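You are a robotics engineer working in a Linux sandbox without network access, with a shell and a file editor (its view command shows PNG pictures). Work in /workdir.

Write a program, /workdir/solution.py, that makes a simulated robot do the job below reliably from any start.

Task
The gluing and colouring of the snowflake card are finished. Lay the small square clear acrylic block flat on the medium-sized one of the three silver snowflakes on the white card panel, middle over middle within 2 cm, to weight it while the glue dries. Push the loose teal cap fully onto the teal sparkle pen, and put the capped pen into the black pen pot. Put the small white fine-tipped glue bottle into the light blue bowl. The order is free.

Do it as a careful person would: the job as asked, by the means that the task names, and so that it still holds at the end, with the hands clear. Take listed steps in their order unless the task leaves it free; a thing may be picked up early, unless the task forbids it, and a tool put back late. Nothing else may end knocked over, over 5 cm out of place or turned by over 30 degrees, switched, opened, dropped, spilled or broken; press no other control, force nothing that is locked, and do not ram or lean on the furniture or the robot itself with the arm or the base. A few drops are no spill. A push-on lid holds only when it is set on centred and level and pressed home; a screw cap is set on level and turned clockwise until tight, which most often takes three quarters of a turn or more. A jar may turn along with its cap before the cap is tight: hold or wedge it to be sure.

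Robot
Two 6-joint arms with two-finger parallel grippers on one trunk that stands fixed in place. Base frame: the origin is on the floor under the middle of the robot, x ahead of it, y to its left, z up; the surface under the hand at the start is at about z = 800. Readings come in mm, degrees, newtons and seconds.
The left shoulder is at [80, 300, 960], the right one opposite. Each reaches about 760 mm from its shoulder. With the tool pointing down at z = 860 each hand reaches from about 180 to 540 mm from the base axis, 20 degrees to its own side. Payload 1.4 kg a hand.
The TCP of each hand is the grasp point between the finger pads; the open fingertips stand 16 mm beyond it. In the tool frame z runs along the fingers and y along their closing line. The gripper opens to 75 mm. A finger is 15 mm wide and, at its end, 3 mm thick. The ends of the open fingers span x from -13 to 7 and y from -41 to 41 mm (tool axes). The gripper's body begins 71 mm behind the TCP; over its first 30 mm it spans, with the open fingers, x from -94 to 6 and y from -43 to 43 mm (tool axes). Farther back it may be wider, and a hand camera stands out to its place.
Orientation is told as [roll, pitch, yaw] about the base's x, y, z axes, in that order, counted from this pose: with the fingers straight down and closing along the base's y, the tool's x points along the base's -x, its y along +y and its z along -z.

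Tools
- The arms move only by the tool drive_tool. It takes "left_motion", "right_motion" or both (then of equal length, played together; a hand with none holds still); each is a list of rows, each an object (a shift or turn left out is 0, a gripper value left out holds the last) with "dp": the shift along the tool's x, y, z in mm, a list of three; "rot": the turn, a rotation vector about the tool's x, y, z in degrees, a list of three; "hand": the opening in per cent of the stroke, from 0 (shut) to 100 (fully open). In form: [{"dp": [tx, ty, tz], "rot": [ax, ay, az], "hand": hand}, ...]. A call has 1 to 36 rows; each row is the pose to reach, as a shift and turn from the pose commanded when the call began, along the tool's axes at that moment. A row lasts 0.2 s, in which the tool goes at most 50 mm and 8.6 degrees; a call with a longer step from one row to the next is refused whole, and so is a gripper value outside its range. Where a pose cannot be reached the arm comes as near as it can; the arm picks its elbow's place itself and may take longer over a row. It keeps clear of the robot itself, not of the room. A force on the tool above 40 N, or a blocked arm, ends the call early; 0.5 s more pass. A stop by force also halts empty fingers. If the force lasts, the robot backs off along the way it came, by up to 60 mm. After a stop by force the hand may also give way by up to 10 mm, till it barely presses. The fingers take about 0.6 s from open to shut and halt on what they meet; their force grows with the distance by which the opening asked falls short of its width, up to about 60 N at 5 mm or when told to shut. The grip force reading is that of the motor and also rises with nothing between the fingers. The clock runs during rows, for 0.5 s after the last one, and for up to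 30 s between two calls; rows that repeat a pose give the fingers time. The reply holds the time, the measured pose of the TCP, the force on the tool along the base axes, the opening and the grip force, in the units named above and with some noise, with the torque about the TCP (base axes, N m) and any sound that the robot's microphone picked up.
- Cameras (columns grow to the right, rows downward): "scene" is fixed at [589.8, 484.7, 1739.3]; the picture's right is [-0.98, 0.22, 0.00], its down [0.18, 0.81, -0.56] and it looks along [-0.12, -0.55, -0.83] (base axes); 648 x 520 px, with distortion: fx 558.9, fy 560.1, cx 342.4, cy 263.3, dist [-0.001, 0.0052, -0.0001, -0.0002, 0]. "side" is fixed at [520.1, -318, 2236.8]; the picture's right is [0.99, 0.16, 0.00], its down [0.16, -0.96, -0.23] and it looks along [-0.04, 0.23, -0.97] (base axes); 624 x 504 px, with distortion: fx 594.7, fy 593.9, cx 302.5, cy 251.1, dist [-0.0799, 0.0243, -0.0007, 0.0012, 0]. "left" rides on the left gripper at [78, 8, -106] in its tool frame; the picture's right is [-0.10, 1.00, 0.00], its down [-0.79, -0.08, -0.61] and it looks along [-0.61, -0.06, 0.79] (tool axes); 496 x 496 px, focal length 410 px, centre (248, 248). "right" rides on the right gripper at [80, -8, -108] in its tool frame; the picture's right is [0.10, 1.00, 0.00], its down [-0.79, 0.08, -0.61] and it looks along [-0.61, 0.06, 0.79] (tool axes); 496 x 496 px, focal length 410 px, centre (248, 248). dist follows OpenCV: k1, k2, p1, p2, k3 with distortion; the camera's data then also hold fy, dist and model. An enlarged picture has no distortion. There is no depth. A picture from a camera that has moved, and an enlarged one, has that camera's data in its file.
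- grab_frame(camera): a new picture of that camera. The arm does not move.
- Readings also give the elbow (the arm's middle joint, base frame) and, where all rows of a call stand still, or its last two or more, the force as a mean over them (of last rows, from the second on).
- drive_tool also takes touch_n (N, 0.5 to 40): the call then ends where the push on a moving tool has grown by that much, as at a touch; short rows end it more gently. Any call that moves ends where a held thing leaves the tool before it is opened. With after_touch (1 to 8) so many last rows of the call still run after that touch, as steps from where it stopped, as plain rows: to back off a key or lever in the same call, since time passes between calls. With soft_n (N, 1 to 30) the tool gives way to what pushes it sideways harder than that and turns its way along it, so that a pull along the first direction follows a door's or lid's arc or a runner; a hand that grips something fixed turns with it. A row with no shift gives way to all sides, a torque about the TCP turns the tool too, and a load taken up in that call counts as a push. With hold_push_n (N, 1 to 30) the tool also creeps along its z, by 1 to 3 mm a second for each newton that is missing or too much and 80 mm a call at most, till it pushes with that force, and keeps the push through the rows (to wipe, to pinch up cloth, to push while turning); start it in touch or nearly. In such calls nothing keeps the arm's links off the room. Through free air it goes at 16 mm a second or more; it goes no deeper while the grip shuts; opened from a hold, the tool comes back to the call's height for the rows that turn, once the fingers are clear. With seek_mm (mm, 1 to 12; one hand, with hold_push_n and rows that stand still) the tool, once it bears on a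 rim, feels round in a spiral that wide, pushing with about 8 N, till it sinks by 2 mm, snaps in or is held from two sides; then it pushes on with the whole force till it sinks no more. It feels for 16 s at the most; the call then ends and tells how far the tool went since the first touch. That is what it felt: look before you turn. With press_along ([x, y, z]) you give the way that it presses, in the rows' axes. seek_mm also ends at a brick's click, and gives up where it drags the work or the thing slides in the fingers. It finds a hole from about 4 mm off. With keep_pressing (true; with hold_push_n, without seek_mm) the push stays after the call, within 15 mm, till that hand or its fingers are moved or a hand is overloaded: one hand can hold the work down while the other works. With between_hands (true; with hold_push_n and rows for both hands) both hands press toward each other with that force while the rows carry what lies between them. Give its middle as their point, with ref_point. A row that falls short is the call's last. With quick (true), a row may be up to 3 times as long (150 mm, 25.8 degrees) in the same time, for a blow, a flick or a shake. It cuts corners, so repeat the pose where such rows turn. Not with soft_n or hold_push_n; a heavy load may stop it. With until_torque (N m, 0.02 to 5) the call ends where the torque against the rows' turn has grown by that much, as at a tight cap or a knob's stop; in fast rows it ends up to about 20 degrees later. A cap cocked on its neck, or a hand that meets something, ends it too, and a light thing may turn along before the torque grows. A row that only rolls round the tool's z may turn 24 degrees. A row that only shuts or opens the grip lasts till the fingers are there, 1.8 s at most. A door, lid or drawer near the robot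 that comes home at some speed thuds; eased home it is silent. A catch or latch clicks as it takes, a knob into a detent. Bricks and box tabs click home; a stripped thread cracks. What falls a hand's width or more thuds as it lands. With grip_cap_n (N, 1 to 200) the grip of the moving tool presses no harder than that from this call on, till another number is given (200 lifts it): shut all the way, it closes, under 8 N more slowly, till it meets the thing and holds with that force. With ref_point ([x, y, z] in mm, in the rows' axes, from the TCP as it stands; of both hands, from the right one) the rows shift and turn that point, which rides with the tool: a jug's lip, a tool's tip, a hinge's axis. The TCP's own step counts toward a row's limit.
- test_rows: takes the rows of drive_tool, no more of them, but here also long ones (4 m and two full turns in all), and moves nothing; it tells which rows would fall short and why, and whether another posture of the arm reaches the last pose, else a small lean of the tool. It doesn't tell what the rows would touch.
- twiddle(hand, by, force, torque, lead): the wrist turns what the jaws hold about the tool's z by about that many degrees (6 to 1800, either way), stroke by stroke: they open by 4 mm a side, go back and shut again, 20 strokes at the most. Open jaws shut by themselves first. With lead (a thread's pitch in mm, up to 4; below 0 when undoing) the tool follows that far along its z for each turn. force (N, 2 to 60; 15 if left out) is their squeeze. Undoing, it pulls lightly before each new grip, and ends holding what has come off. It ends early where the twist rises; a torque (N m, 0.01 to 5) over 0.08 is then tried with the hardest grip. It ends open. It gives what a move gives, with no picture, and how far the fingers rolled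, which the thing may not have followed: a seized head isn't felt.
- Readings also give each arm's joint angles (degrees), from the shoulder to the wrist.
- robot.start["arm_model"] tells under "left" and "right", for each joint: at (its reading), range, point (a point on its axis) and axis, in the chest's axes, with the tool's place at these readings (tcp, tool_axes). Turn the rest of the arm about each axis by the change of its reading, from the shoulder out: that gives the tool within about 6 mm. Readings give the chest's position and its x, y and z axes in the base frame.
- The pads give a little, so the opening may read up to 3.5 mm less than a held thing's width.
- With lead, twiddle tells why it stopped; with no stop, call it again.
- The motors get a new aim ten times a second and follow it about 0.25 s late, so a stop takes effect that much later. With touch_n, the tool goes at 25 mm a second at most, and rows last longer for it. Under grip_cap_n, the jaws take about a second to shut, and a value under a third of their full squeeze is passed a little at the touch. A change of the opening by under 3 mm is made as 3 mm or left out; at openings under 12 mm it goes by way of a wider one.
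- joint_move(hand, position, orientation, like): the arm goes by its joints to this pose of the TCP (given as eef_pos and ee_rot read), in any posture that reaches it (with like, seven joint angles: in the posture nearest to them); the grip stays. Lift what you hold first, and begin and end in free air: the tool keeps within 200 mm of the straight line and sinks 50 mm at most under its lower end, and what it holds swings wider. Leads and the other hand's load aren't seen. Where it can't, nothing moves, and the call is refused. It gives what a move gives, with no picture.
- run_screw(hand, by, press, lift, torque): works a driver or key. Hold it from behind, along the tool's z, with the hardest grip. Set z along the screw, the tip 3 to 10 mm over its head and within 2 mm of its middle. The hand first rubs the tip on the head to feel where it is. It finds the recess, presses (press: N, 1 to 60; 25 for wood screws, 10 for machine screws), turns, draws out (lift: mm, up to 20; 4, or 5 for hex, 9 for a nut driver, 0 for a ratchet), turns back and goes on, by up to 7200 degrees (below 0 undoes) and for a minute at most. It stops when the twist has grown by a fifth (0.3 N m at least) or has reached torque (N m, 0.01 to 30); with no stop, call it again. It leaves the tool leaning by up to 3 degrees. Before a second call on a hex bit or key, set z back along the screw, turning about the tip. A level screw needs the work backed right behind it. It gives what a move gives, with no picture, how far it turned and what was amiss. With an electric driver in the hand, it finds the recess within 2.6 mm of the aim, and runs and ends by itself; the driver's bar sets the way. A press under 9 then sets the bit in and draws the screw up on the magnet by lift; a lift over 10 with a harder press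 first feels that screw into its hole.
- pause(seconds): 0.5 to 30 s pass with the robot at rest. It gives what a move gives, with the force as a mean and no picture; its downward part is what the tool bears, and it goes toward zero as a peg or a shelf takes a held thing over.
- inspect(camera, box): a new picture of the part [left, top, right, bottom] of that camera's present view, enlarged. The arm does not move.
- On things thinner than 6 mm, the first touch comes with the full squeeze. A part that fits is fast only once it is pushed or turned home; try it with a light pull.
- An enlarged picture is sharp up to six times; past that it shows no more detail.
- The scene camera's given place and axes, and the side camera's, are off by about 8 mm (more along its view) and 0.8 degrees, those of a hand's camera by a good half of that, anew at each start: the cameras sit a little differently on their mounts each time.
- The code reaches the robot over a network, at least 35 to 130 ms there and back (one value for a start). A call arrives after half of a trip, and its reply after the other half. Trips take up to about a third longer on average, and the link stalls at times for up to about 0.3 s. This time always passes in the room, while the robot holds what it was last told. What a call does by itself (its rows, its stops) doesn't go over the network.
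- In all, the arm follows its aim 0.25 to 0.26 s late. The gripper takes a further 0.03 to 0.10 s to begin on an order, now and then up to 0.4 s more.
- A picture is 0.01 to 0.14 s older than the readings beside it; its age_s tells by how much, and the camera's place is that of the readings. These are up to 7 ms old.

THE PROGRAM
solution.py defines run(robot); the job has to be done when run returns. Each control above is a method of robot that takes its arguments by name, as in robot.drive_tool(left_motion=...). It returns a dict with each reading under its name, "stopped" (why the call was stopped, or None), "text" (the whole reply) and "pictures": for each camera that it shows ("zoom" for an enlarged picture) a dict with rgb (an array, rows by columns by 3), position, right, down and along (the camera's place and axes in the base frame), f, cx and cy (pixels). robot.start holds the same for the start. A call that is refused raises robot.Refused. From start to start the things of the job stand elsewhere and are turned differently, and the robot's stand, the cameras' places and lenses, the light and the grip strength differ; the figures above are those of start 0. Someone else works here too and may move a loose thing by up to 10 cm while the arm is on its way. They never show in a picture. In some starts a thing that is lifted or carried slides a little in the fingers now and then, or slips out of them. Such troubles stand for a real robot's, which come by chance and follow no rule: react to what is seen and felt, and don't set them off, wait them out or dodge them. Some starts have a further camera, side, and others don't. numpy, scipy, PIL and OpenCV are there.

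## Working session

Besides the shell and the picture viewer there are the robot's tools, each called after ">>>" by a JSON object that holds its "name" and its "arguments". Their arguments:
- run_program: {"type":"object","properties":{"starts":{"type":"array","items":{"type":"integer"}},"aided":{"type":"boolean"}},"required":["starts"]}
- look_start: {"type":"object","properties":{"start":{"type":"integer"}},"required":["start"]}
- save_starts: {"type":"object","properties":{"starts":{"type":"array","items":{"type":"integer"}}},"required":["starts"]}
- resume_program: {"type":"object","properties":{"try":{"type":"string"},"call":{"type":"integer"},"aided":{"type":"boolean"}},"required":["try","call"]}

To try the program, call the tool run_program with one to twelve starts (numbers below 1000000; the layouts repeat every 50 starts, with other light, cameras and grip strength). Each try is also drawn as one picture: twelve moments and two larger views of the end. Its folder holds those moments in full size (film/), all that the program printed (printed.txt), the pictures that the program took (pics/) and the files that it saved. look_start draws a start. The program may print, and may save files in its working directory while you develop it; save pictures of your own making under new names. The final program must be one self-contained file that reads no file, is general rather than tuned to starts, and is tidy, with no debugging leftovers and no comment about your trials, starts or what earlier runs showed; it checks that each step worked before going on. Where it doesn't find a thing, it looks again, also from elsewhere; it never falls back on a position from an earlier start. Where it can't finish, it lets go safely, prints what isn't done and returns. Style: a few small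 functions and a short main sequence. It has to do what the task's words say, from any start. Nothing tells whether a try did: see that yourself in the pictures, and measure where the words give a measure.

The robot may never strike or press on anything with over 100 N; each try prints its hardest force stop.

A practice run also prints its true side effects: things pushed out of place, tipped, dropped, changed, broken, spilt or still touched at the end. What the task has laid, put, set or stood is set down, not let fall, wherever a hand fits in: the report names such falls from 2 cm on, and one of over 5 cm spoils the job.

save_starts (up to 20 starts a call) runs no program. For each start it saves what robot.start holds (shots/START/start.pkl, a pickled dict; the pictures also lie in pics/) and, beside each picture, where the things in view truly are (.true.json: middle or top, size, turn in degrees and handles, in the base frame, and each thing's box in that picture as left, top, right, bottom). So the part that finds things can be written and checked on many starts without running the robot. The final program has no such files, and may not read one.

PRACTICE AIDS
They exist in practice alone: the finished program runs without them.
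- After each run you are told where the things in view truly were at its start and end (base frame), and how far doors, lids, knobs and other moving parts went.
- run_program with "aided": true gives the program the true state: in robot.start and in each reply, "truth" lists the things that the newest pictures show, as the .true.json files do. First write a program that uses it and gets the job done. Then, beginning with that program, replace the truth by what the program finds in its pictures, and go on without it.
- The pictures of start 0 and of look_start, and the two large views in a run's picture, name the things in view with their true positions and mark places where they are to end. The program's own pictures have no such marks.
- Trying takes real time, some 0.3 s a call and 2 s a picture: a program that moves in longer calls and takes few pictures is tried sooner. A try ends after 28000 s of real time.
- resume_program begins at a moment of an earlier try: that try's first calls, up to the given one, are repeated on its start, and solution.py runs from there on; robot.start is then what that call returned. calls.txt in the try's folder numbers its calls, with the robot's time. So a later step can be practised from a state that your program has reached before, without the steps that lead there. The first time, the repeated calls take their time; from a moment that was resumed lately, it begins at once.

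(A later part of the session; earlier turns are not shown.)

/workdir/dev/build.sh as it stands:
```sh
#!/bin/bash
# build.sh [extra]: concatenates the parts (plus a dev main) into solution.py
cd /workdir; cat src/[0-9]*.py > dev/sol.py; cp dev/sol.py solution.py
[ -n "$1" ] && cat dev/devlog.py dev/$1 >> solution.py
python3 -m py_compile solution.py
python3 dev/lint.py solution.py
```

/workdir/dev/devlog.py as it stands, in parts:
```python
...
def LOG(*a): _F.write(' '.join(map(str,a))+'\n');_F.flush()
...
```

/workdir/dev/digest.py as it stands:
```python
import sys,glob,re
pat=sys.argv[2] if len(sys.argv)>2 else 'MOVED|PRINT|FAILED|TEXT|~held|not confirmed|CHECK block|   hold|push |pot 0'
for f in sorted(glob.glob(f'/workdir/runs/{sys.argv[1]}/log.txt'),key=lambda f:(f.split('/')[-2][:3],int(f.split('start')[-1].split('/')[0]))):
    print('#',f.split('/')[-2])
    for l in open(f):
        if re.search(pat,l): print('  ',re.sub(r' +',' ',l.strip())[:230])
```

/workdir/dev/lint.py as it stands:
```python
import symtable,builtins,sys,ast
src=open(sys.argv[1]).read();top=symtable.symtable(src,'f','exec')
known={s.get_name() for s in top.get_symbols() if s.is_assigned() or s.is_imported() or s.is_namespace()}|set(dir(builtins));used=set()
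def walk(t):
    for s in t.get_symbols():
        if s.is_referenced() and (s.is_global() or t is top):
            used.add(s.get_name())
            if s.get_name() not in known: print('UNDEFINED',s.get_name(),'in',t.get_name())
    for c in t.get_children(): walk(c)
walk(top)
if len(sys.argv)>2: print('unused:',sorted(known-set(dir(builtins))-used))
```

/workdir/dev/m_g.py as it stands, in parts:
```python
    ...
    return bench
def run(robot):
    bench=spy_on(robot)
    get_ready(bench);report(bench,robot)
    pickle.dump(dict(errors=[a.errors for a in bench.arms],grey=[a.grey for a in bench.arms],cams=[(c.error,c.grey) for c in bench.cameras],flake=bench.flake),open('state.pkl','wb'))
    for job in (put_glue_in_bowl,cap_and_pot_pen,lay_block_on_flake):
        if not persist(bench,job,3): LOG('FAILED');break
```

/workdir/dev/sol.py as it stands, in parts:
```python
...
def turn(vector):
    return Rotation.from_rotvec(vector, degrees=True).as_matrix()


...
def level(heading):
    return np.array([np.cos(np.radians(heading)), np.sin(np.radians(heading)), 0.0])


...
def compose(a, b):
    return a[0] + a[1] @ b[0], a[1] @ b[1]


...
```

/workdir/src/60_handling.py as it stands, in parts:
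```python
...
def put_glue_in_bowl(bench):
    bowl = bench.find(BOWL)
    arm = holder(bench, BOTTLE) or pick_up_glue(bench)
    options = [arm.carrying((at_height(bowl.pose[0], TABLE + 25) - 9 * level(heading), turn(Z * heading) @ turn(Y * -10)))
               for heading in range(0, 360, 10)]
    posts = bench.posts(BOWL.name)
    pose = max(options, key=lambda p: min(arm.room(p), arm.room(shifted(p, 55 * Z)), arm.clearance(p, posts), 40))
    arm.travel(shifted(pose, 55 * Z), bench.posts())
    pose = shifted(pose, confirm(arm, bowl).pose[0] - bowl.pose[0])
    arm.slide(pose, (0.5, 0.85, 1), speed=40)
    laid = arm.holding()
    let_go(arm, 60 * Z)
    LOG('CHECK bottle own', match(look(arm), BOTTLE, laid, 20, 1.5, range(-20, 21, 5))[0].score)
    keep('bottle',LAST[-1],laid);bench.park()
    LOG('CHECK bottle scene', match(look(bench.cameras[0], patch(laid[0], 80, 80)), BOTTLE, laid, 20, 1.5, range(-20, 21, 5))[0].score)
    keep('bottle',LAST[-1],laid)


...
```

>>> {"name": "run_program", "arguments": {"starts": [2,4,5,6,7,8], "aided": true}}

```text
start 2: the program ran to its end; ended at 501 s after 467 calls; force stops 0; side effects: pen teal is still touched; pen teal/cap is still touched; picture: runs/025_start2/film.png
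truly, at the start (base frame, mm): small acrylic block middle [472.0, -49.0, 805.0], turned 103.0 degrees; medium silver snowflake middle [727.0, 3.0, 804.0], turned -88.0 degrees; teal sparkle pen middle [495.0, 99.0, 806.0], turned -90.0 degrees; pen pot middle [505.0, 321.0, 849.0], turned -76.0 degrees; fine-tip glue bottle middle [575.0, -120.0, 812.0], turned -90.0 degrees; blue sorting bowl middle [576.0, -382.0, 821.0], turned 98.0 degrees; pencil middle [474.0, 329.0, 889.0], turned -14.0 degrees; pen middle [485.0, 300.0, 875.0], turned 44.0 degrees; marker pen middle [503.0, 338.0, 871.0], turned 30.0 degrees; pen middle [511.0, 294.0, 875.0], turned 106.0 degrees; pen middle [526.0, 340.0, 875.0], turned -140.0 degrees; pencil middle [536.0, 312.0, 889.0], turned 165.0 degrees; silver sparkle pen middle [664.0, -368.0, 806.0], turned 95.0 degrees; glue nozzle middle [615.0, -120.0, 812.0], turned -90.0 degrees; silver pen cap middle [669.0, -424.0, 806.0], turned 95.0 degrees; teal pen cap middle [560.0, 130.0, 820.0], turned -90.0 degrees
truly, at the end (base frame, mm): small acrylic block middle [472.0, -49.0, 805.0], turned 103.0 degrees; medium silver snowflake middle [727.0, 3.0, 804.0], turned -88.0 degrees; teal sparkle pen middle [461.0, -219.0, 1093.0], turned -77.0 degrees; pen pot middle [505.0, 321.0, 849.0], turned -76.0 degrees; fine-tip glue bottle middle [570.0, -380.0, 830.0], turned -90.0 degrees; blue sorting bowl middle [576.0, -382.0, 821.0], turned 98.0 degrees; teal pen cap middle [445.0, 221.0, 1114.0], turned -50.0 degrees; pencil middle [474.0, 329.0, 889.0], turned -14.0 degrees; pen middle [485.0, 300.0, 875.0], turned 44.0 degrees; pen middle [511.0, 294.0, 875.0], turned 106.0 degrees; pencil middle [536.0, 312.0, 889.0],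 turned 165.0 degrees; pen middle [526.0, 340.0, 875.0], turned -140.0 degrees; marker pen middle [503.0, 338.0, 871.0], turned 30.0 degrees; glue nozzle middle [609.0, -380.0, 838.0], turned -90.0 degrees; large acrylic block middle [655.0, 275.0, 806.0], turned -82.0 degrees; silver sparkle pen middle [664.0, -368.0, 806.0], turned 95.0 degrees

start 4: the program ran to its end; ended at 379 s after 310 calls; force stops 0; side effects: none; picture: runs/025_start4/film.png
truly, at the start (base frame, mm): small acrylic block middle [459.0, -67.0, 805.0], turned 144.0 degrees; medium silver snowflake middle [677.0, -47.0, 804.0], turned -88.0 degrees; teal sparkle pen middle [445.0, 49.0, 806.0], turned -90.0 degrees; pen pot middle [396.0, 241.0, 849.0], turned -92.0 degrees; fine-tip glue bottle middle [525.0, -170.0, 812.0], turned -90.0 degrees; blue sorting bowl middle [413.0, -270.0, 821.0], turned -154.0 degrees; pen middle [421.0, 253.0, 875.0], turned -156.0 degrees; pencil middle [423.0, 224.0, 889.0], turned 149.0 degrees; marker pen middle [399.0, 257.0, 871.0], turned 14.0 degrees; pen middle [394.0, 213.0, 875.0], turned 90.0 degrees; pencil middle [369.0, 258.0, 889.0], turned -30.0 degrees; pen middle [371.0, 227.0, 875.0], turned 28.0 degrees; large acrylic block middle [605.0, 225.0, 806.0], turned -82.0 degrees; white background card middle [620.0, 350.0, 800.0], turned -94.0 degrees; glue nozzle middle [565.0, -170.0, 812.0], turned -90.0 degrees; teal pen cap middle [510.0, 80.0, 820.0], turned -90.0 degrees
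truly, at the end (base frame, mm): small acrylic block middle [676.0, -48.0, 809.0], turned 113.0 degrees; medium silver snowflake middle [677.0, -48.0, 804.0], turned -88.0 degrees; teal sparkle pen middle [400.0, 238.0, 873.0], turned -75.0 degrees; pen pot middle [396.0, 241.0, 849.0], turned -92.0 degrees; fine-tip glue bottle middle [409.0, -273.0, 831.0], turned -49.0 degrees; blue sorting bowl middle [415.0, -269.0, 821.0], turned -154.0 degrees; teal pen cap middle [400.0, 238.0, 929.0], turned -105.0 degrees; pencil middle [369.0, 258.0, 889.0], turned -30.0 degrees; pen middle [371.0, 227.0, 875.0], turned 28.0 degrees; marker pen middle [399.0, 257.0, 871.0], turned 14.0 degrees; pen middle [421.0, 253.0, 875.0], turned -156.0 degrees; pencil middle [423.0, 224.0, 889.0], turned 149.0 degrees; pen middle [394.0, 213.0, 875.0], turned 90.0 degrees; glue nozzle middle [439.0, -248.0, 836.0], turned -49.0 degrees; silver sparkle pen middle [614.0, -418.0, 806.0], turned 95.0 degrees; large acrylic block middle [605.0, 225.0, 806.0], turned -82.0 degrees

start 5: the program crashed; ended at 290 s after 205 calls; force stops 0; side effects: pen teal/cap is still touched; picture: runs/025_start5/film.png
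truly, at the start (base frame, mm): small acrylic block middle [505.0, -4.0, 805.0], turned 43.0 degrees; medium silver snowflake middle [727.0, 53.0, 804.0], turned -88.0 degrees; teal sparkle pen middle [495.0, 149.0, 806.0], turned -90.0 degrees; pen pot middle [445.0, 312.0, 849.0], turned 27.0 degrees; fine-tip glue bottle middle [575.0, -70.0, 812.0], turned -90.0 degrees; blue sorting bowl middle [451.0, -131.0, 821.0], turned -5.0 degrees; pen middle [422.0, 328.0, 875.0], turned -37.0 degrees; marker pen middle [429.0, 307.0, 871.0], turned 133.0 degrees; pencil middle [444.0, 280.0, 889.0], turned 89.0 degrees; pencil middle [447.0, 344.0, 889.0], turned -92.0 degrees; pen middle [470.0, 297.0, 875.0], turned 147.0 degrees; pen middle [471.0, 324.0, 875.0], turned -151.0 degrees; silver sparkle pen middle [664.0, -318.0, 806.0], turned 95.0 degrees; teal pen cap middle [560.0, 180.0, 820.0], turned -90.0 degrees; silver pen cap middle [669.0, -374.0, 806.0], turned 95.0 degrees; gold sparkle pen middle [701.0, -322.0, 806.0], turned 98.0 degrees
truly, at the end (base frame, mm): small acrylic block middle [505.0, -4.0, 805.0], turned 43.0 degrees; medium silver snowflake middle [727.0, 53.0, 804.0], turned -88.0 degrees; teal sparkle pen middle [465.0, -1.0, 1028.0], turned -15.0 degrees; pen pot middle [445.0, 312.0, 849.0], turned 27.0 degrees; fine-tip glue bottle middle [446.0, -132.0, 830.0], turned -90.0 degrees; blue sorting bowl middle [451.0, -131.0, 821.0], turned -5.0 degrees; teal pen cap middle [483.0, 52.0, 1031.0], turned -20.0 degrees; pencil middle [444.0, 280.0, 889.0], turned 89.0 degrees; pen middle [470.0, 297.0, 875.0], turned 147.0 degrees; glue nozzle middle [485.0, -133.0, 838.0], turned -90.0 degrees; marker pen middle [429.0, 307.0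, 871.0], turned 133.0 degrees; pen middle [471.0, 324.0, 875.0], turned -151.0 degrees; pen middle [422.0, 328.0, 875.0], turned -37.0 degrees; pencil middle [447.0, 344.0, 889.0], turned -92.0 degrees; small silver snowflake middle [769.0, 83.0, 804.0], turned -67.0 degrees; white card panel middle [768.0, 45.0, 804.0], turned -129.0 degrees
solution.py:1233: RuntimeWarning: invalid value encountered in arccos
  LOG('marker',round(marker.score,2),free,'cost',cost,'lean',way and [round(np.degrees(np.arccos(compose(p,left.held.pose)[1][2,0]))) for p in way[:8]],way and round(bearing(way[-1][1][:,2])))
Traceback (most recent call last):
  File "solution.py", line 1449, in run
    if not persist(bench,job,3): LOG('FAILED');break
           ~~~~~~~^^^^^^^^^^^^^
  File "solution.py", line 1287, in persist
    job(bench)
    ~~~^^^^^^^
  File "solution.py", line 1263, in cap_and_pot_pen
    put_pen_in_pot(bench)
    ~~~~~~~~~~~~~~^^^^^^^
  File "solution.py", line 1417, in g
    r=f(b,*a,**k);LOG(f"== {n} {bench.left.readings['time']:.0f}s",*[solve_joints(x.side,x.read_pose())[0].round() for x in bench.arms]);return r
  File "solution.py", line 1233, in put_pen_in_pot
    LOG('marker',round(marker.score,2),free,'cost',cost,'lean',way and [round(np.degrees(np.arccos(compose(p,left.held.pose)[1][2,0]))) for p in way[:8]],way and round(bearing(way[-1][1][:,2])))
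                                                                        ~~~~~^^^^^^^^^^^^^^^^^^^^^^^^^^^^^^^^^^^^^^^^^^^^^^^^^^^^^^^^^^
ValueError: cannot convert float NaN to integer

start 6: the program crashed; ended at 283 s after 199 calls; force stops 0; side effects: pen teal/cap is still touched; picture: runs/025_start6/film.png
truly, at the start (base frame, mm): small acrylic block middle [410.0, 17.0, 805.0], turned -105.0 degrees; medium silver snowflake middle [677.0, 53.0, 804.0], turned -88.0 degrees; teal sparkle pen middle [445.0, 149.0, 806.0], turned -90.0 degrees; pen pot middle [485.0, 399.0, 849.0], turned 38.0 degrees; fine-tip glue bottle middle [525.0, -70.0, 812.0], turned -90.0 degrees; blue sorting bowl middle [457.0, -246.0, 821.0], turned -7.0 degrees; pen middle [459.0, 410.0, 875.0], turned -26.0 degrees; marker pen middle [471.0, 391.0, 871.0], turned 144.0 degrees; pencil middle [490.0, 367.0, 889.0], turned 100.0 degrees; pencil middle [480.0, 431.0, 889.0], turned -81.0 degrees; pen middle [512.0, 389.0, 875.0], turned 158.0 degrees; silver sparkle pen middle [614.0, -318.0, 806.0], turned 95.0 degrees; pen middle [508.0, 415.0, 875.0], turned -140.0 degrees; teal pen cap middle [510.0, 180.0, 820.0], turned -90.0 degrees; silver pen cap middle [619.0, -374.0, 806.0], turned 95.0 degrees; gold sparkle pen middle [651.0, -322.0, 806.0], turned 98.0 degrees
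truly, at the end (base frame, mm): small acrylic block middle [410.0, 17.0, 805.0], turned -105.0 degrees; medium silver snowflake middle [677.0, 53.0, 804.0], turned -88.0 degrees; teal sparkle pen middle [415.0, 40.0, 1031.0], turned -20.0 degrees; pen pot middle [485.0, 399.0, 849.0], turned 38.0 degrees; fine-tip glue bottle middle [452.0, -247.0, 830.0], turned -90.0 degrees; blue sorting bowl middle [458.0, -246.0, 821.0], turned -7.0 degrees; teal pen cap middle [434.0, 93.0, 1031.0], turned -20.0 degrees; pencil middle [490.0, 367.0, 889.0], turned 100.0 degrees; pen middle [512.0, 389.0, 875.0], turned 158.0 degrees; marker pen middle [471.0, 391.0, 871.0], turned 144.0 degrees; glue nozzle middle [491.0, -247.0, 838.0], turned -90.0 degrees; pen middle [459.0, 410.0, 875.0], turned -26.0 degrees; pen middle [508.0, 415.0, 875.0], turned -140.0 degrees; pencil middle [480.0, 431.0, 889.0], turned -81.0 degrees; large acrylic block middle [605.0, 325.0, 806.0], turned -82.0 degrees; small silver snowflake middle [719.0, 83.0, 804.0], turned -67.0 degrees
solution.py:1233: RuntimeWarning: invalid value encountered in arccos
  LOG('marker',round(marker.score,2),free,'cost',cost,'lean',way and [round(np.degrees(np.arccos(compose(p,left.held.pose)[1][2,0]))) for p in way[:8]],way and round(bearing(way[-1][1][:,2])))
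Traceback (most recent call last):
  File "solution.py", line 1449, in run
    if not persist(bench,job,3): LOG('FAILED');break
           ~~~~~~~^^^^^^^^^^^^^
  File "solution.py", line 1287, in persist
    job(bench)
    ~~~^^^^^^^
  File "solution.py", line 1263, in cap_and_pot_pen
    put_pen_in_pot(bench)
    ~~~~~~~~~~~~~~^^^^^^^
  File "solution.py", line 1417, in g
    r=f(b,*a,**k);LOG(f"== {n} {bench.left.readings['time']:.0f}s",*[solve_joints(x.side,x.read_pose())[0].round() for x in bench.arms]);return r
  File "solution.py", line 1233, in put_pen_in_pot
    LOG('marker',round(marker.score,2),free,'cost',cost,'lean',way and [round(np.degrees(np.arccos(compose(p,left.held.pose)[1][2,0]))) for p in way[:8]],way and round(bearing(way[-1][1][:,2])))
                                                                        ~~~~~^^^^^^^^^^^^^^^^^^^^^^^^^^^^^^^^^^^^^^^^^^^^^^^^^^^^^^^^^^
ValueError: cannot convert float NaN to integer

start 7: the program crashed; ended at 275 s after 202 calls; force stops 0; side effects: pen teal/cap is still touched; picture: runs/025_start7/film.png
truly, at the start (base frame, mm): small acrylic block middle [555.0, 7.0, 805.0], turned -149.0 degrees; medium silver snowflake middle [727.0, 53.0, 804.0], turned -88.0 degrees; teal sparkle pen middle [495.0, 149.0, 806.0], turned -90.0 degrees; pen pot middle [447.0, 400.0, 849.0], turned 48.0 degrees; fine-tip glue bottle middle [575.0, -70.0, 812.0], turned -90.0 degrees; blue sorting bowl middle [410.0, -198.0, 821.0], turned 97.0 degrees; pen middle [420.0, 406.0, 875.0], turned -16.0 degrees; marker pen middle [434.0, 389.0, 871.0], turned 155.0 degrees; pencil middle [458.0, 370.0, 889.0], turned 110.0 degrees; pencil middle [437.0, 430.0, 889.0], turned -71.0 degrees;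 pen middle [475.0, 395.0, 875.0], turned 168.0 degrees; pen middle [466.0, 420.0, 875.0], turned -130.0 degrees; silver sparkle pen middle [664.0, -318.0, 806.0], turned 95.0 degrees; teal pen cap middle [560.0, 180.0, 820.0], turned -90.0 degrees; silver pen cap middle [669.0, -374.0, 806.0], turned 95.0 degrees; gold sparkle pen middle [701.0, -322.0, 806.0], turned 98.0 degrees
truly, at the end (base frame, mm): small acrylic block middle [555.0, 7.0, 805.0], turned -149.0 degrees; medium silver snowflake middle [727.0, 53.0, 804.0], turned -88.0 degrees; teal sparkle pen middle [466.0, 0.0, 1028.0], turned -20.0 degrees; pen pot middle [447.0, 400.0, 849.0], turned 48.0 degrees; fine-tip glue bottle middle [407.0, -202.0, 830.0], turned -50.0 degrees; blue sorting bowl middle [411.0, -198.0, 821.0], turned 97.0 degrees; teal pen cap middle [485.0, 53.0, 1027.0], turned -20.0 degrees; glue nozzle middle [437.0, -176.0, 838.0], turned -50.0 degrees; pencil middle [458.0, 370.0, 889.0], turned 110.0 degrees; pen middle [475.0, 395.0, 875.0], turned 168.0 degrees; small silver snowflake middle [769.0, 83.0, 804.0], turned -67.0 degrees; marker pen middle [434.0, 389.0, 871.0], turned 155.0 degrees; white card panel middle [768.0, 45.0, 804.0], turned -129.0 degrees; grid paper pad middle [774.0, 39.0, 802.0], turned -90.0 degrees; pen middle [420.0, 406.0, 875.0], turned -16.0 degrees; large acrylic block middle [655.0, 325.0, 806.0], turned -82.0 degrees
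solution.py:1233: RuntimeWarning: invalid value encountered in arccos
  LOG('marker',round(marker.score,2),free,'cost',cost,'lean',way and [round(np.degrees(np.arccos(compose(p,left.held.pose)[1][2,0]))) for p in way[:8]],way and round(bearing(way[-1][1][:,2])))
Traceback (most recent call last):
  File "solution.py", line 1449, in run
    if not persist(bench,job,3): LOG('FAILED');break
           ~~~~~~~^^^^^^^^^^^^^
  File "solution.py", line 1287, in persist
    job(bench)
    ~~~^^^^^^^
  File "solution.py", line 1263, in cap_and_pot_pen
    put_pen_in_pot(bench)
    ~~~~~~~~~~~~~~^^^^^^^
  File "solution.py", line 1417, in g
    r=f(b,*a,**k);LOG(f"== {n} {bench.left.readings['time']:.0f}s",*[solve_joints(x.side,x.read_pose())[0].round() for x in bench.arms]);return r
  File "solution.py", line 1233, in put_pen_in_pot
    LOG('marker',round(marker.score,2),free,'cost',cost,'lean',way and [round(np.degrees(np.arccos(compose(p,left.held.pose)[1][2,0]))) for p in way[:8]],way and round(bearing(way[-1][1][:,2])))
                                                                        ~~~~~^^^^^^^^^^^^^^^^^^^^^^^^^^^^^^^^^^^^^^^^^^^^^^^^^^^^^^^^^^
ValueError: cannot convert float NaN to integer

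start 8: the program crashed; ended at 277 s after 199 calls; force stops 0; side effects: pen teal/cap is still touched; picture: runs/025_start8/film.png
truly, at the start (base frame, mm): small acrylic block middle [530.0, -54.0, 805.0], turned -123.0 degrees; medium silver snowflake middle [677.0, -47.0, 804.0], turned -88.0 degrees; teal sparkle pen middle [445.0, 49.0, 806.0], turned -90.0 degrees; pen pot middle [365.0, 198.0, 849.0], turned 73.0 degrees; fine-tip glue bottle middle [525.0, -170.0, 812.0], turned -90.0 degrees; blue sorting bowl middle [456.0, -297.0, 821.0], turned 37.0 degrees; pen middle [374.0, 225.0, 875.0], turned -105.0 degrees; pencil middle [343.0, 221.0, 889.0], turned -46.0 degrees; pen middle [393.0, 206.0, 875.0], turned -167.0 degrees; pen middle [337.0, 192.0, 875.0], turned 9.0 degrees; marker pen middle [358.0, 183.0, 871.0], turned 180.0 degrees; pencil middle [387.0, 175.0, 889.0], turned 135.0 degrees; glue nozzle middle [565.0, -170.0, 812.0], turned -90.0 degrees; large acrylic block middle [605.0, 225.0, 806.0], turned -82.0 degrees; white background card middle [620.0, 350.0, 800.0], turned -94.0 degrees; silver sparkle pen middle [614.0, -418.0, 806.0], turned 95.0 degrees
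truly, at the end (base frame, mm): small acrylic block middle [530.0, -54.0, 805.0], turned -123.0 degrees; medium silver snowflake middle [677.0, -47.0, 804.0], turned -88.0 degrees; teal sparkle pen middle [414.0, 1.0, 1034.0], turned -19.0 degrees; pen pot middle [365.0, 198.0, 849.0], turned 73.0 degrees; fine-tip glue bottle middle [452.0, -297.0, 831.0], turned -90.0 degrees; blue sorting bowl middle [459.0, -297.0, 821.0], turned 37.0 degrees; teal pen cap middle [433.0, 53.0, 1034.0], turned -19.0 degrees; pencil middle [387.0, 175.0, 889.0], turned 135.0 degrees; pen middle [393.0, 206.0, 875.0], turned -167.0 degrees; marker pen middle [358.0, 183.0, 871.0], turned 180.0 degrees; pen middle [337.0, 192.0, 875.0], turned 9.0 degrees; pencil middle [343.0, 221.0, 889.0], turned -46.0 degrees; pen middle [374.0, 225.0, 875.0], turned -105.0 degrees; glue nozzle middle [491.0, -297.0, 836.0], turned -90.0 degrees; large acrylic block middle [605.0, 225.0, 806.0], turned -82.0 degrees; small silver snowflake middle [719.0, -17.0, 804.0], turned -67.0 degrees
solution.py:1233: RuntimeWarning: invalid value encountered in arccos
  LOG('marker',round(marker.score,2),free,'cost',cost,'lean',way and [round(np.degrees(np.arccos(compose(p,left.held.pose)[1][2,0]))) for p in way[:8]],way and round(bearing(way[-1][1][:,2])))
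Traceback (most recent call last):
  File "solution.py", line 1449, in run
    if not persist(bench,job,3): LOG('FAILED');break
           ~~~~~~~^^^^^^^^^^^^^
  File "solution.py", line 1287, in persist
    job(bench)
    ~~~^^^^^^^
  File "solution.py", line 1263, in cap_and_pot_pen
    put_pen_in_pot(bench)
    ~~~~~~~~~~~~~~^^^^^^^
  File "solution.py", line 1417, in g
    r=f(b,*a,**k);LOG(f"== {n} {bench.left.readings['time']:.0f}s",*[solve_joints(x.side,x.read_pose())[0].round() for x in bench.arms]);return r
  File "solution.py", line 1233, in put_pen_in_pot
    LOG('marker',round(marker.score,2),free,'cost',cost,'lean',way and [round(np.degrees(np.arccos(compose(p,left.held.pose)[1][2,0]))) for p in way[:8]],way and round(bearing(way[-1][1][:,2])))
                                                                        ~~~~~^^^^^^^^^^^^^^^^^^^^^^^^^^^^^^^^^^^^^^^^^^^^^^^^^^^^^^^^^^
ValueError: cannot convert float NaN to integer
```

```bash
cd /workdir && python3 - <<'EOF'
def sub(p,a,b,n=1):
    s=open(p).read();assert a in s,(p,a);open(p,'w').write(s.replace(a,b) if n==0 else s.replace(a,b,n))
sub('src/70_pen.py',"np.arccos(compose(p,left.held.pose)[1][2,0])","np.arccos(min(1,compose(p,left.held.pose)[1][2,0]))")
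sub('src/60_handling.py',"TABLE + 25) - 9 * level(heading), turn(Z * heading) @ turn(Y * -10)","TABLE + 29) - 2 * level(heading), turn(Z * heading) @ turn(Y * -16)")
sub('dev/m_g.py',"def run(robot):\n","def run(robot):\n    try: run_(robot)\n    except Exception: LOG('CRASH',traceback.format_exc()[-900:])\ndef run_(robot):\n")
EOF
dev/build.sh m_g.py; python3 dev/digest.py '025_*' 'MOVED|PRINT|FAILED|TEXT|~held|CHECK block|push |pot [0-9]|creep|^marker|entry|   hold' | cut -c1-330 | awk '/hold/{h++; if(h>4) next} /^#/{h=0} {print}'; grep creep runs/025_start2/log.txt | head -2
```

```text
# 025_start2
   pen pot 0.52 [ 3.5 -1.5] 0
   hold left cap [0.33, 0.67] [3. 0.7 4.3 0. 0.6 0.6]
   hold left cap [0.21, 0.62] [-1.6 -0. 1.8 0. -5.3 -2.1]
   hold left cap [0.34, 0.68] [ 2.6 0.3 -1. 0. 5.2 2.5]
   ~held teal pen cap left off in tool by [ 1. 2.9 -7. ] right 257.6
   hold left cap [0.31, 0.67] [ 2. 0.6 -1.4 0. 4.5 2.4]
   creep 69/5.2 67/2.2 64/2.0 59/1.8 55/1.0 51/8.8 47/1.8 42/0.4 38/1.6 33/1.2 27/1.5 20/3.8 69/5.5 66/2.9 62/3.0 57/1.7 51/2.2 46/2.7 43/2.5 40/4.4 34/6.3 71/2.1 67/2.4 63/3.1 58/5.5 55/1.5 50/2.3 45/0.9 41/1.1 37/0.6 32/1.4 27/0.8 
   302s PRINT Trying again: the nib does not go into the cap.
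   creep 69/3.1 66/0.2 63/1.0 58/1.2 54/1.8 49/3.3 44/0.8 40/1.0 36/1.4 31/1.1 23/4.5 70/5.4 68/2.6 64/2.1 60/0.9 56/2.0 53/3.3 49/4.2 45/6.7 41/4.9 37/1.5 33/1.8 29/1.0 19/5.5 68/0.9 66/1.4 63/2.2 59/2.1 54/0.9 48/1.8 43/3.1 39/1.7 
   395s PRINT Trying again: the nib does not go into the cap.
   creep 68/2.1 66/4.0 63/2.8 59/0.3 54/0.5 49/2.0 44/1.7 40/0.2 36/0.7 32/0.8 25/2.3 20/3.3 69/4.4 68/5.4 65/3.3 61/1.4 57/1.0 51/3.7 46/4.5 41/8.4 38/4.4 70/3.7 66/4.0 63/2.0 58/2.0 54/0.1 50/1.1 44/1.3 41/0.4 37/0.3 31/0.5 24/3.7 
   488s PRINT Trying again: the nib does not go into the cap.
   FAILED
# 025_start4
   TEXT left left hand out of reach, approached as far as the arm can: row 3 (row 3: joint 4 at its end (1 is at the shoulder); short by 26.0 mm and 0.0 degrees)
   pen pot 0.63 [4.5 1. ] 0
   hold left cap [0.35, 0.59] [2.7 0. 8.5 0. 1.1 0.2]
   hold right pen [0.4, 0.37] [-2.8 1.4 4.3 0. -1.6 -0.5]
   creep 67/5.5 66/3.5 61/1.5 59/3.0 54/1.6 51/9.9 46/3.1 42/0.4 38/0.9 33/2.3 28/2.6 20/3.5 70/2.9 66/2.5 63/3.9 58/2.3 54/0.3 50/1.2 45/1.8 41/1.8 36/0.7 33/1.7 28/1.0 19/0.8 9/1.7 1/0.7 ang [1.3 0.3]
   push 10 True
   ~held teal sparkle pen left off in tool by [ 1.9 -1.7 -6.7] scene 293.6
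   marker 0.38 [-0.1 -1. 0. ] cost 12.446610594141264 lean [2, 0, 0, 0, 0, 0, 0, 0] -13
   entry scene [0.45, 0.61] butt by [-4.8 -2.5 1.8] cap by [-4.4 -3. 1.8]
   pot 4 est butt [ -2.6 -8.6 136.6] true butt [ 1. -8.2 139.6] mid [ 1. -7. 209.]
   pot 12 est butt [-0.1 -4.1 10. ] true butt [ 4.2 -4.2 13.6] mid [ 3. -3. 83.]
   == put_pen_in_pot 316s [-12. -25. 101. 69. 84. -9.] [-15. -26. 102. 68. 81. -9.]
   333s PRINT Trying again: the right hand misses the block.
   ~MOVED small acrylic block [459. -67. 805.] -> [376. -32. 805.] yaw 148.0 tilt 0 between 323s and 344s
   CHECK block 0.53 seen [-0.9 -0.2 5. ] planned [ 0.8 -0.6 5. ] true [-1. 0. 5.]
# 025_start5
   pen pot 0.34 [ 0. -0.5] 0
   hold left pen [0.4, 0.16] [ 5.7 1.1 -4.8 0. -0.7 0.7]
   hold right pen [0.29, 0.37] [-4.1 -0.1 0.5 0. -0.7 0.4]
   creep 69/2.9 68/4.5 63/2.6 59/3.4 54/0.7 53/3.6 49/2.8 43/0.6 39/1.1 36/0.3 30/0.8 26/0.3 14/1.8 7/1.6 3/1.1 ang [-4.8 -0.4]
   push 10 True
# 025_start6
   pen pot 0.6 [ 0. -0.5] 0
   creep 69/3.8 66/3.4 62/3.7 58/3.4 52/3.9 48/2.2 45/1.0 40/0.7 35/1.0 31/0.8 26/0.3 16/1.1 7/1.0 2/0.7 ang [-0.3 0.7]
   push 10 True
# 025_start7
   pen pot 0.62 [3.5 0. ] 0
   creep 70/2.1 69/1.2 65/1.3 61/1.3 56/1.0 50/1.1 47/0.5 42/0.9 37/1.2 33/0.4 29/0.4 20/1.7 11/1.5 1/0.8 ang [-2.7 -0.4]
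   push 15 True
# 025_start8
   pen pot 0.57 [ 3.5 -1.5] 0
   creep 70/3.0 67/3.1 63/3.3 59/2.3 54/1.4 49/4.9 44/0.9 40/0.5 36/0.3 32/0.9 26/0.0 17/1.0 7/1.1 1/2.5 ang [-0.8 3.1]
   push 15 True
   ~held teal sparkle pen left off in tool by [ 4.6 -0.7 -5.7] scene 276.8
  creep 69/5.2 67/2.2 64/2.0 59/1.8 55/1.0 51/8.8 47/1.8 42/0.4 38/1.6 33/1.2 27/1.5 20/3.8 69/5.5 66/2.9 62/3.0 57/1.7 51/2.2 46/2.7 43/2.5 40/4.4 34/6.3 71/2.1 67/2.4 63/3.1 58/5.5 55/1.5 50/2.3 45/0.9 41/1.1 37/0.6 32/1.4 27/0.8 20/3.5 69/6.1 66/3.9 63/0.7 59/1.1 54/1.7 48/3.2 43/4.3 40/5.8 35/3.9 70/3.0 67/3.0 64/3.0 ang [-0.3  0.3]
  creep 69/3.1 66/0.2 63/1.0 58/1.2 54/1.8 49/3.3 44/0.8 40/1.0 36/1.4 31/1.1 23/4.5 70/5.4 68/2.6 64/2.1 60/0.9 56/2.0 53/3.3 49/4.2 45/6.7 41/4.9 37/1.5 33/1.8 29/1.0 19/5.5 68/0.9 66/1.4 63/2.2 59/2.1 54/0.9 48/1.8 43/3.1 39/1.7 35/0.9 31/1.2 26/2.6 17/5.6 68/3.7 67/0.9 62/1.1 59/1.6 54/2.0 50/2.1 46/1.0 42/0.8 38/2.2 ang [2.6 0.9]
```

```bash
cd /workdir && ls && wc -l src/*.py && cat dev/build.sh
```

```text
__pycache__
dev
pics
runs
shots
solution.py
src
start0
v
   25 src/00_head.py
  111 src/10_geometry.py
  143 src/20_pictures.py
  210 src/25_things.py
  227 src/30_arm.py
   75 src/40_calib.py
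  106 src/50_bench.py
  159 src/60_handling.py
  209 src/70_pen.py
   29 src/80_main.py
 1294 total
#!/bin/bash
# build.sh [extra]: concatenates the parts (plus a dev main) into solution.py
cd /workdir; cat src/[0-9]*.py > dev/sol.py; cp dev/sol.py solution.py
[ -n "$1" ] && cat dev/devlog.py dev/$1 >> solution.py
python3 -m py_compile solution.py
python3 dev/lint.py solution.py
```

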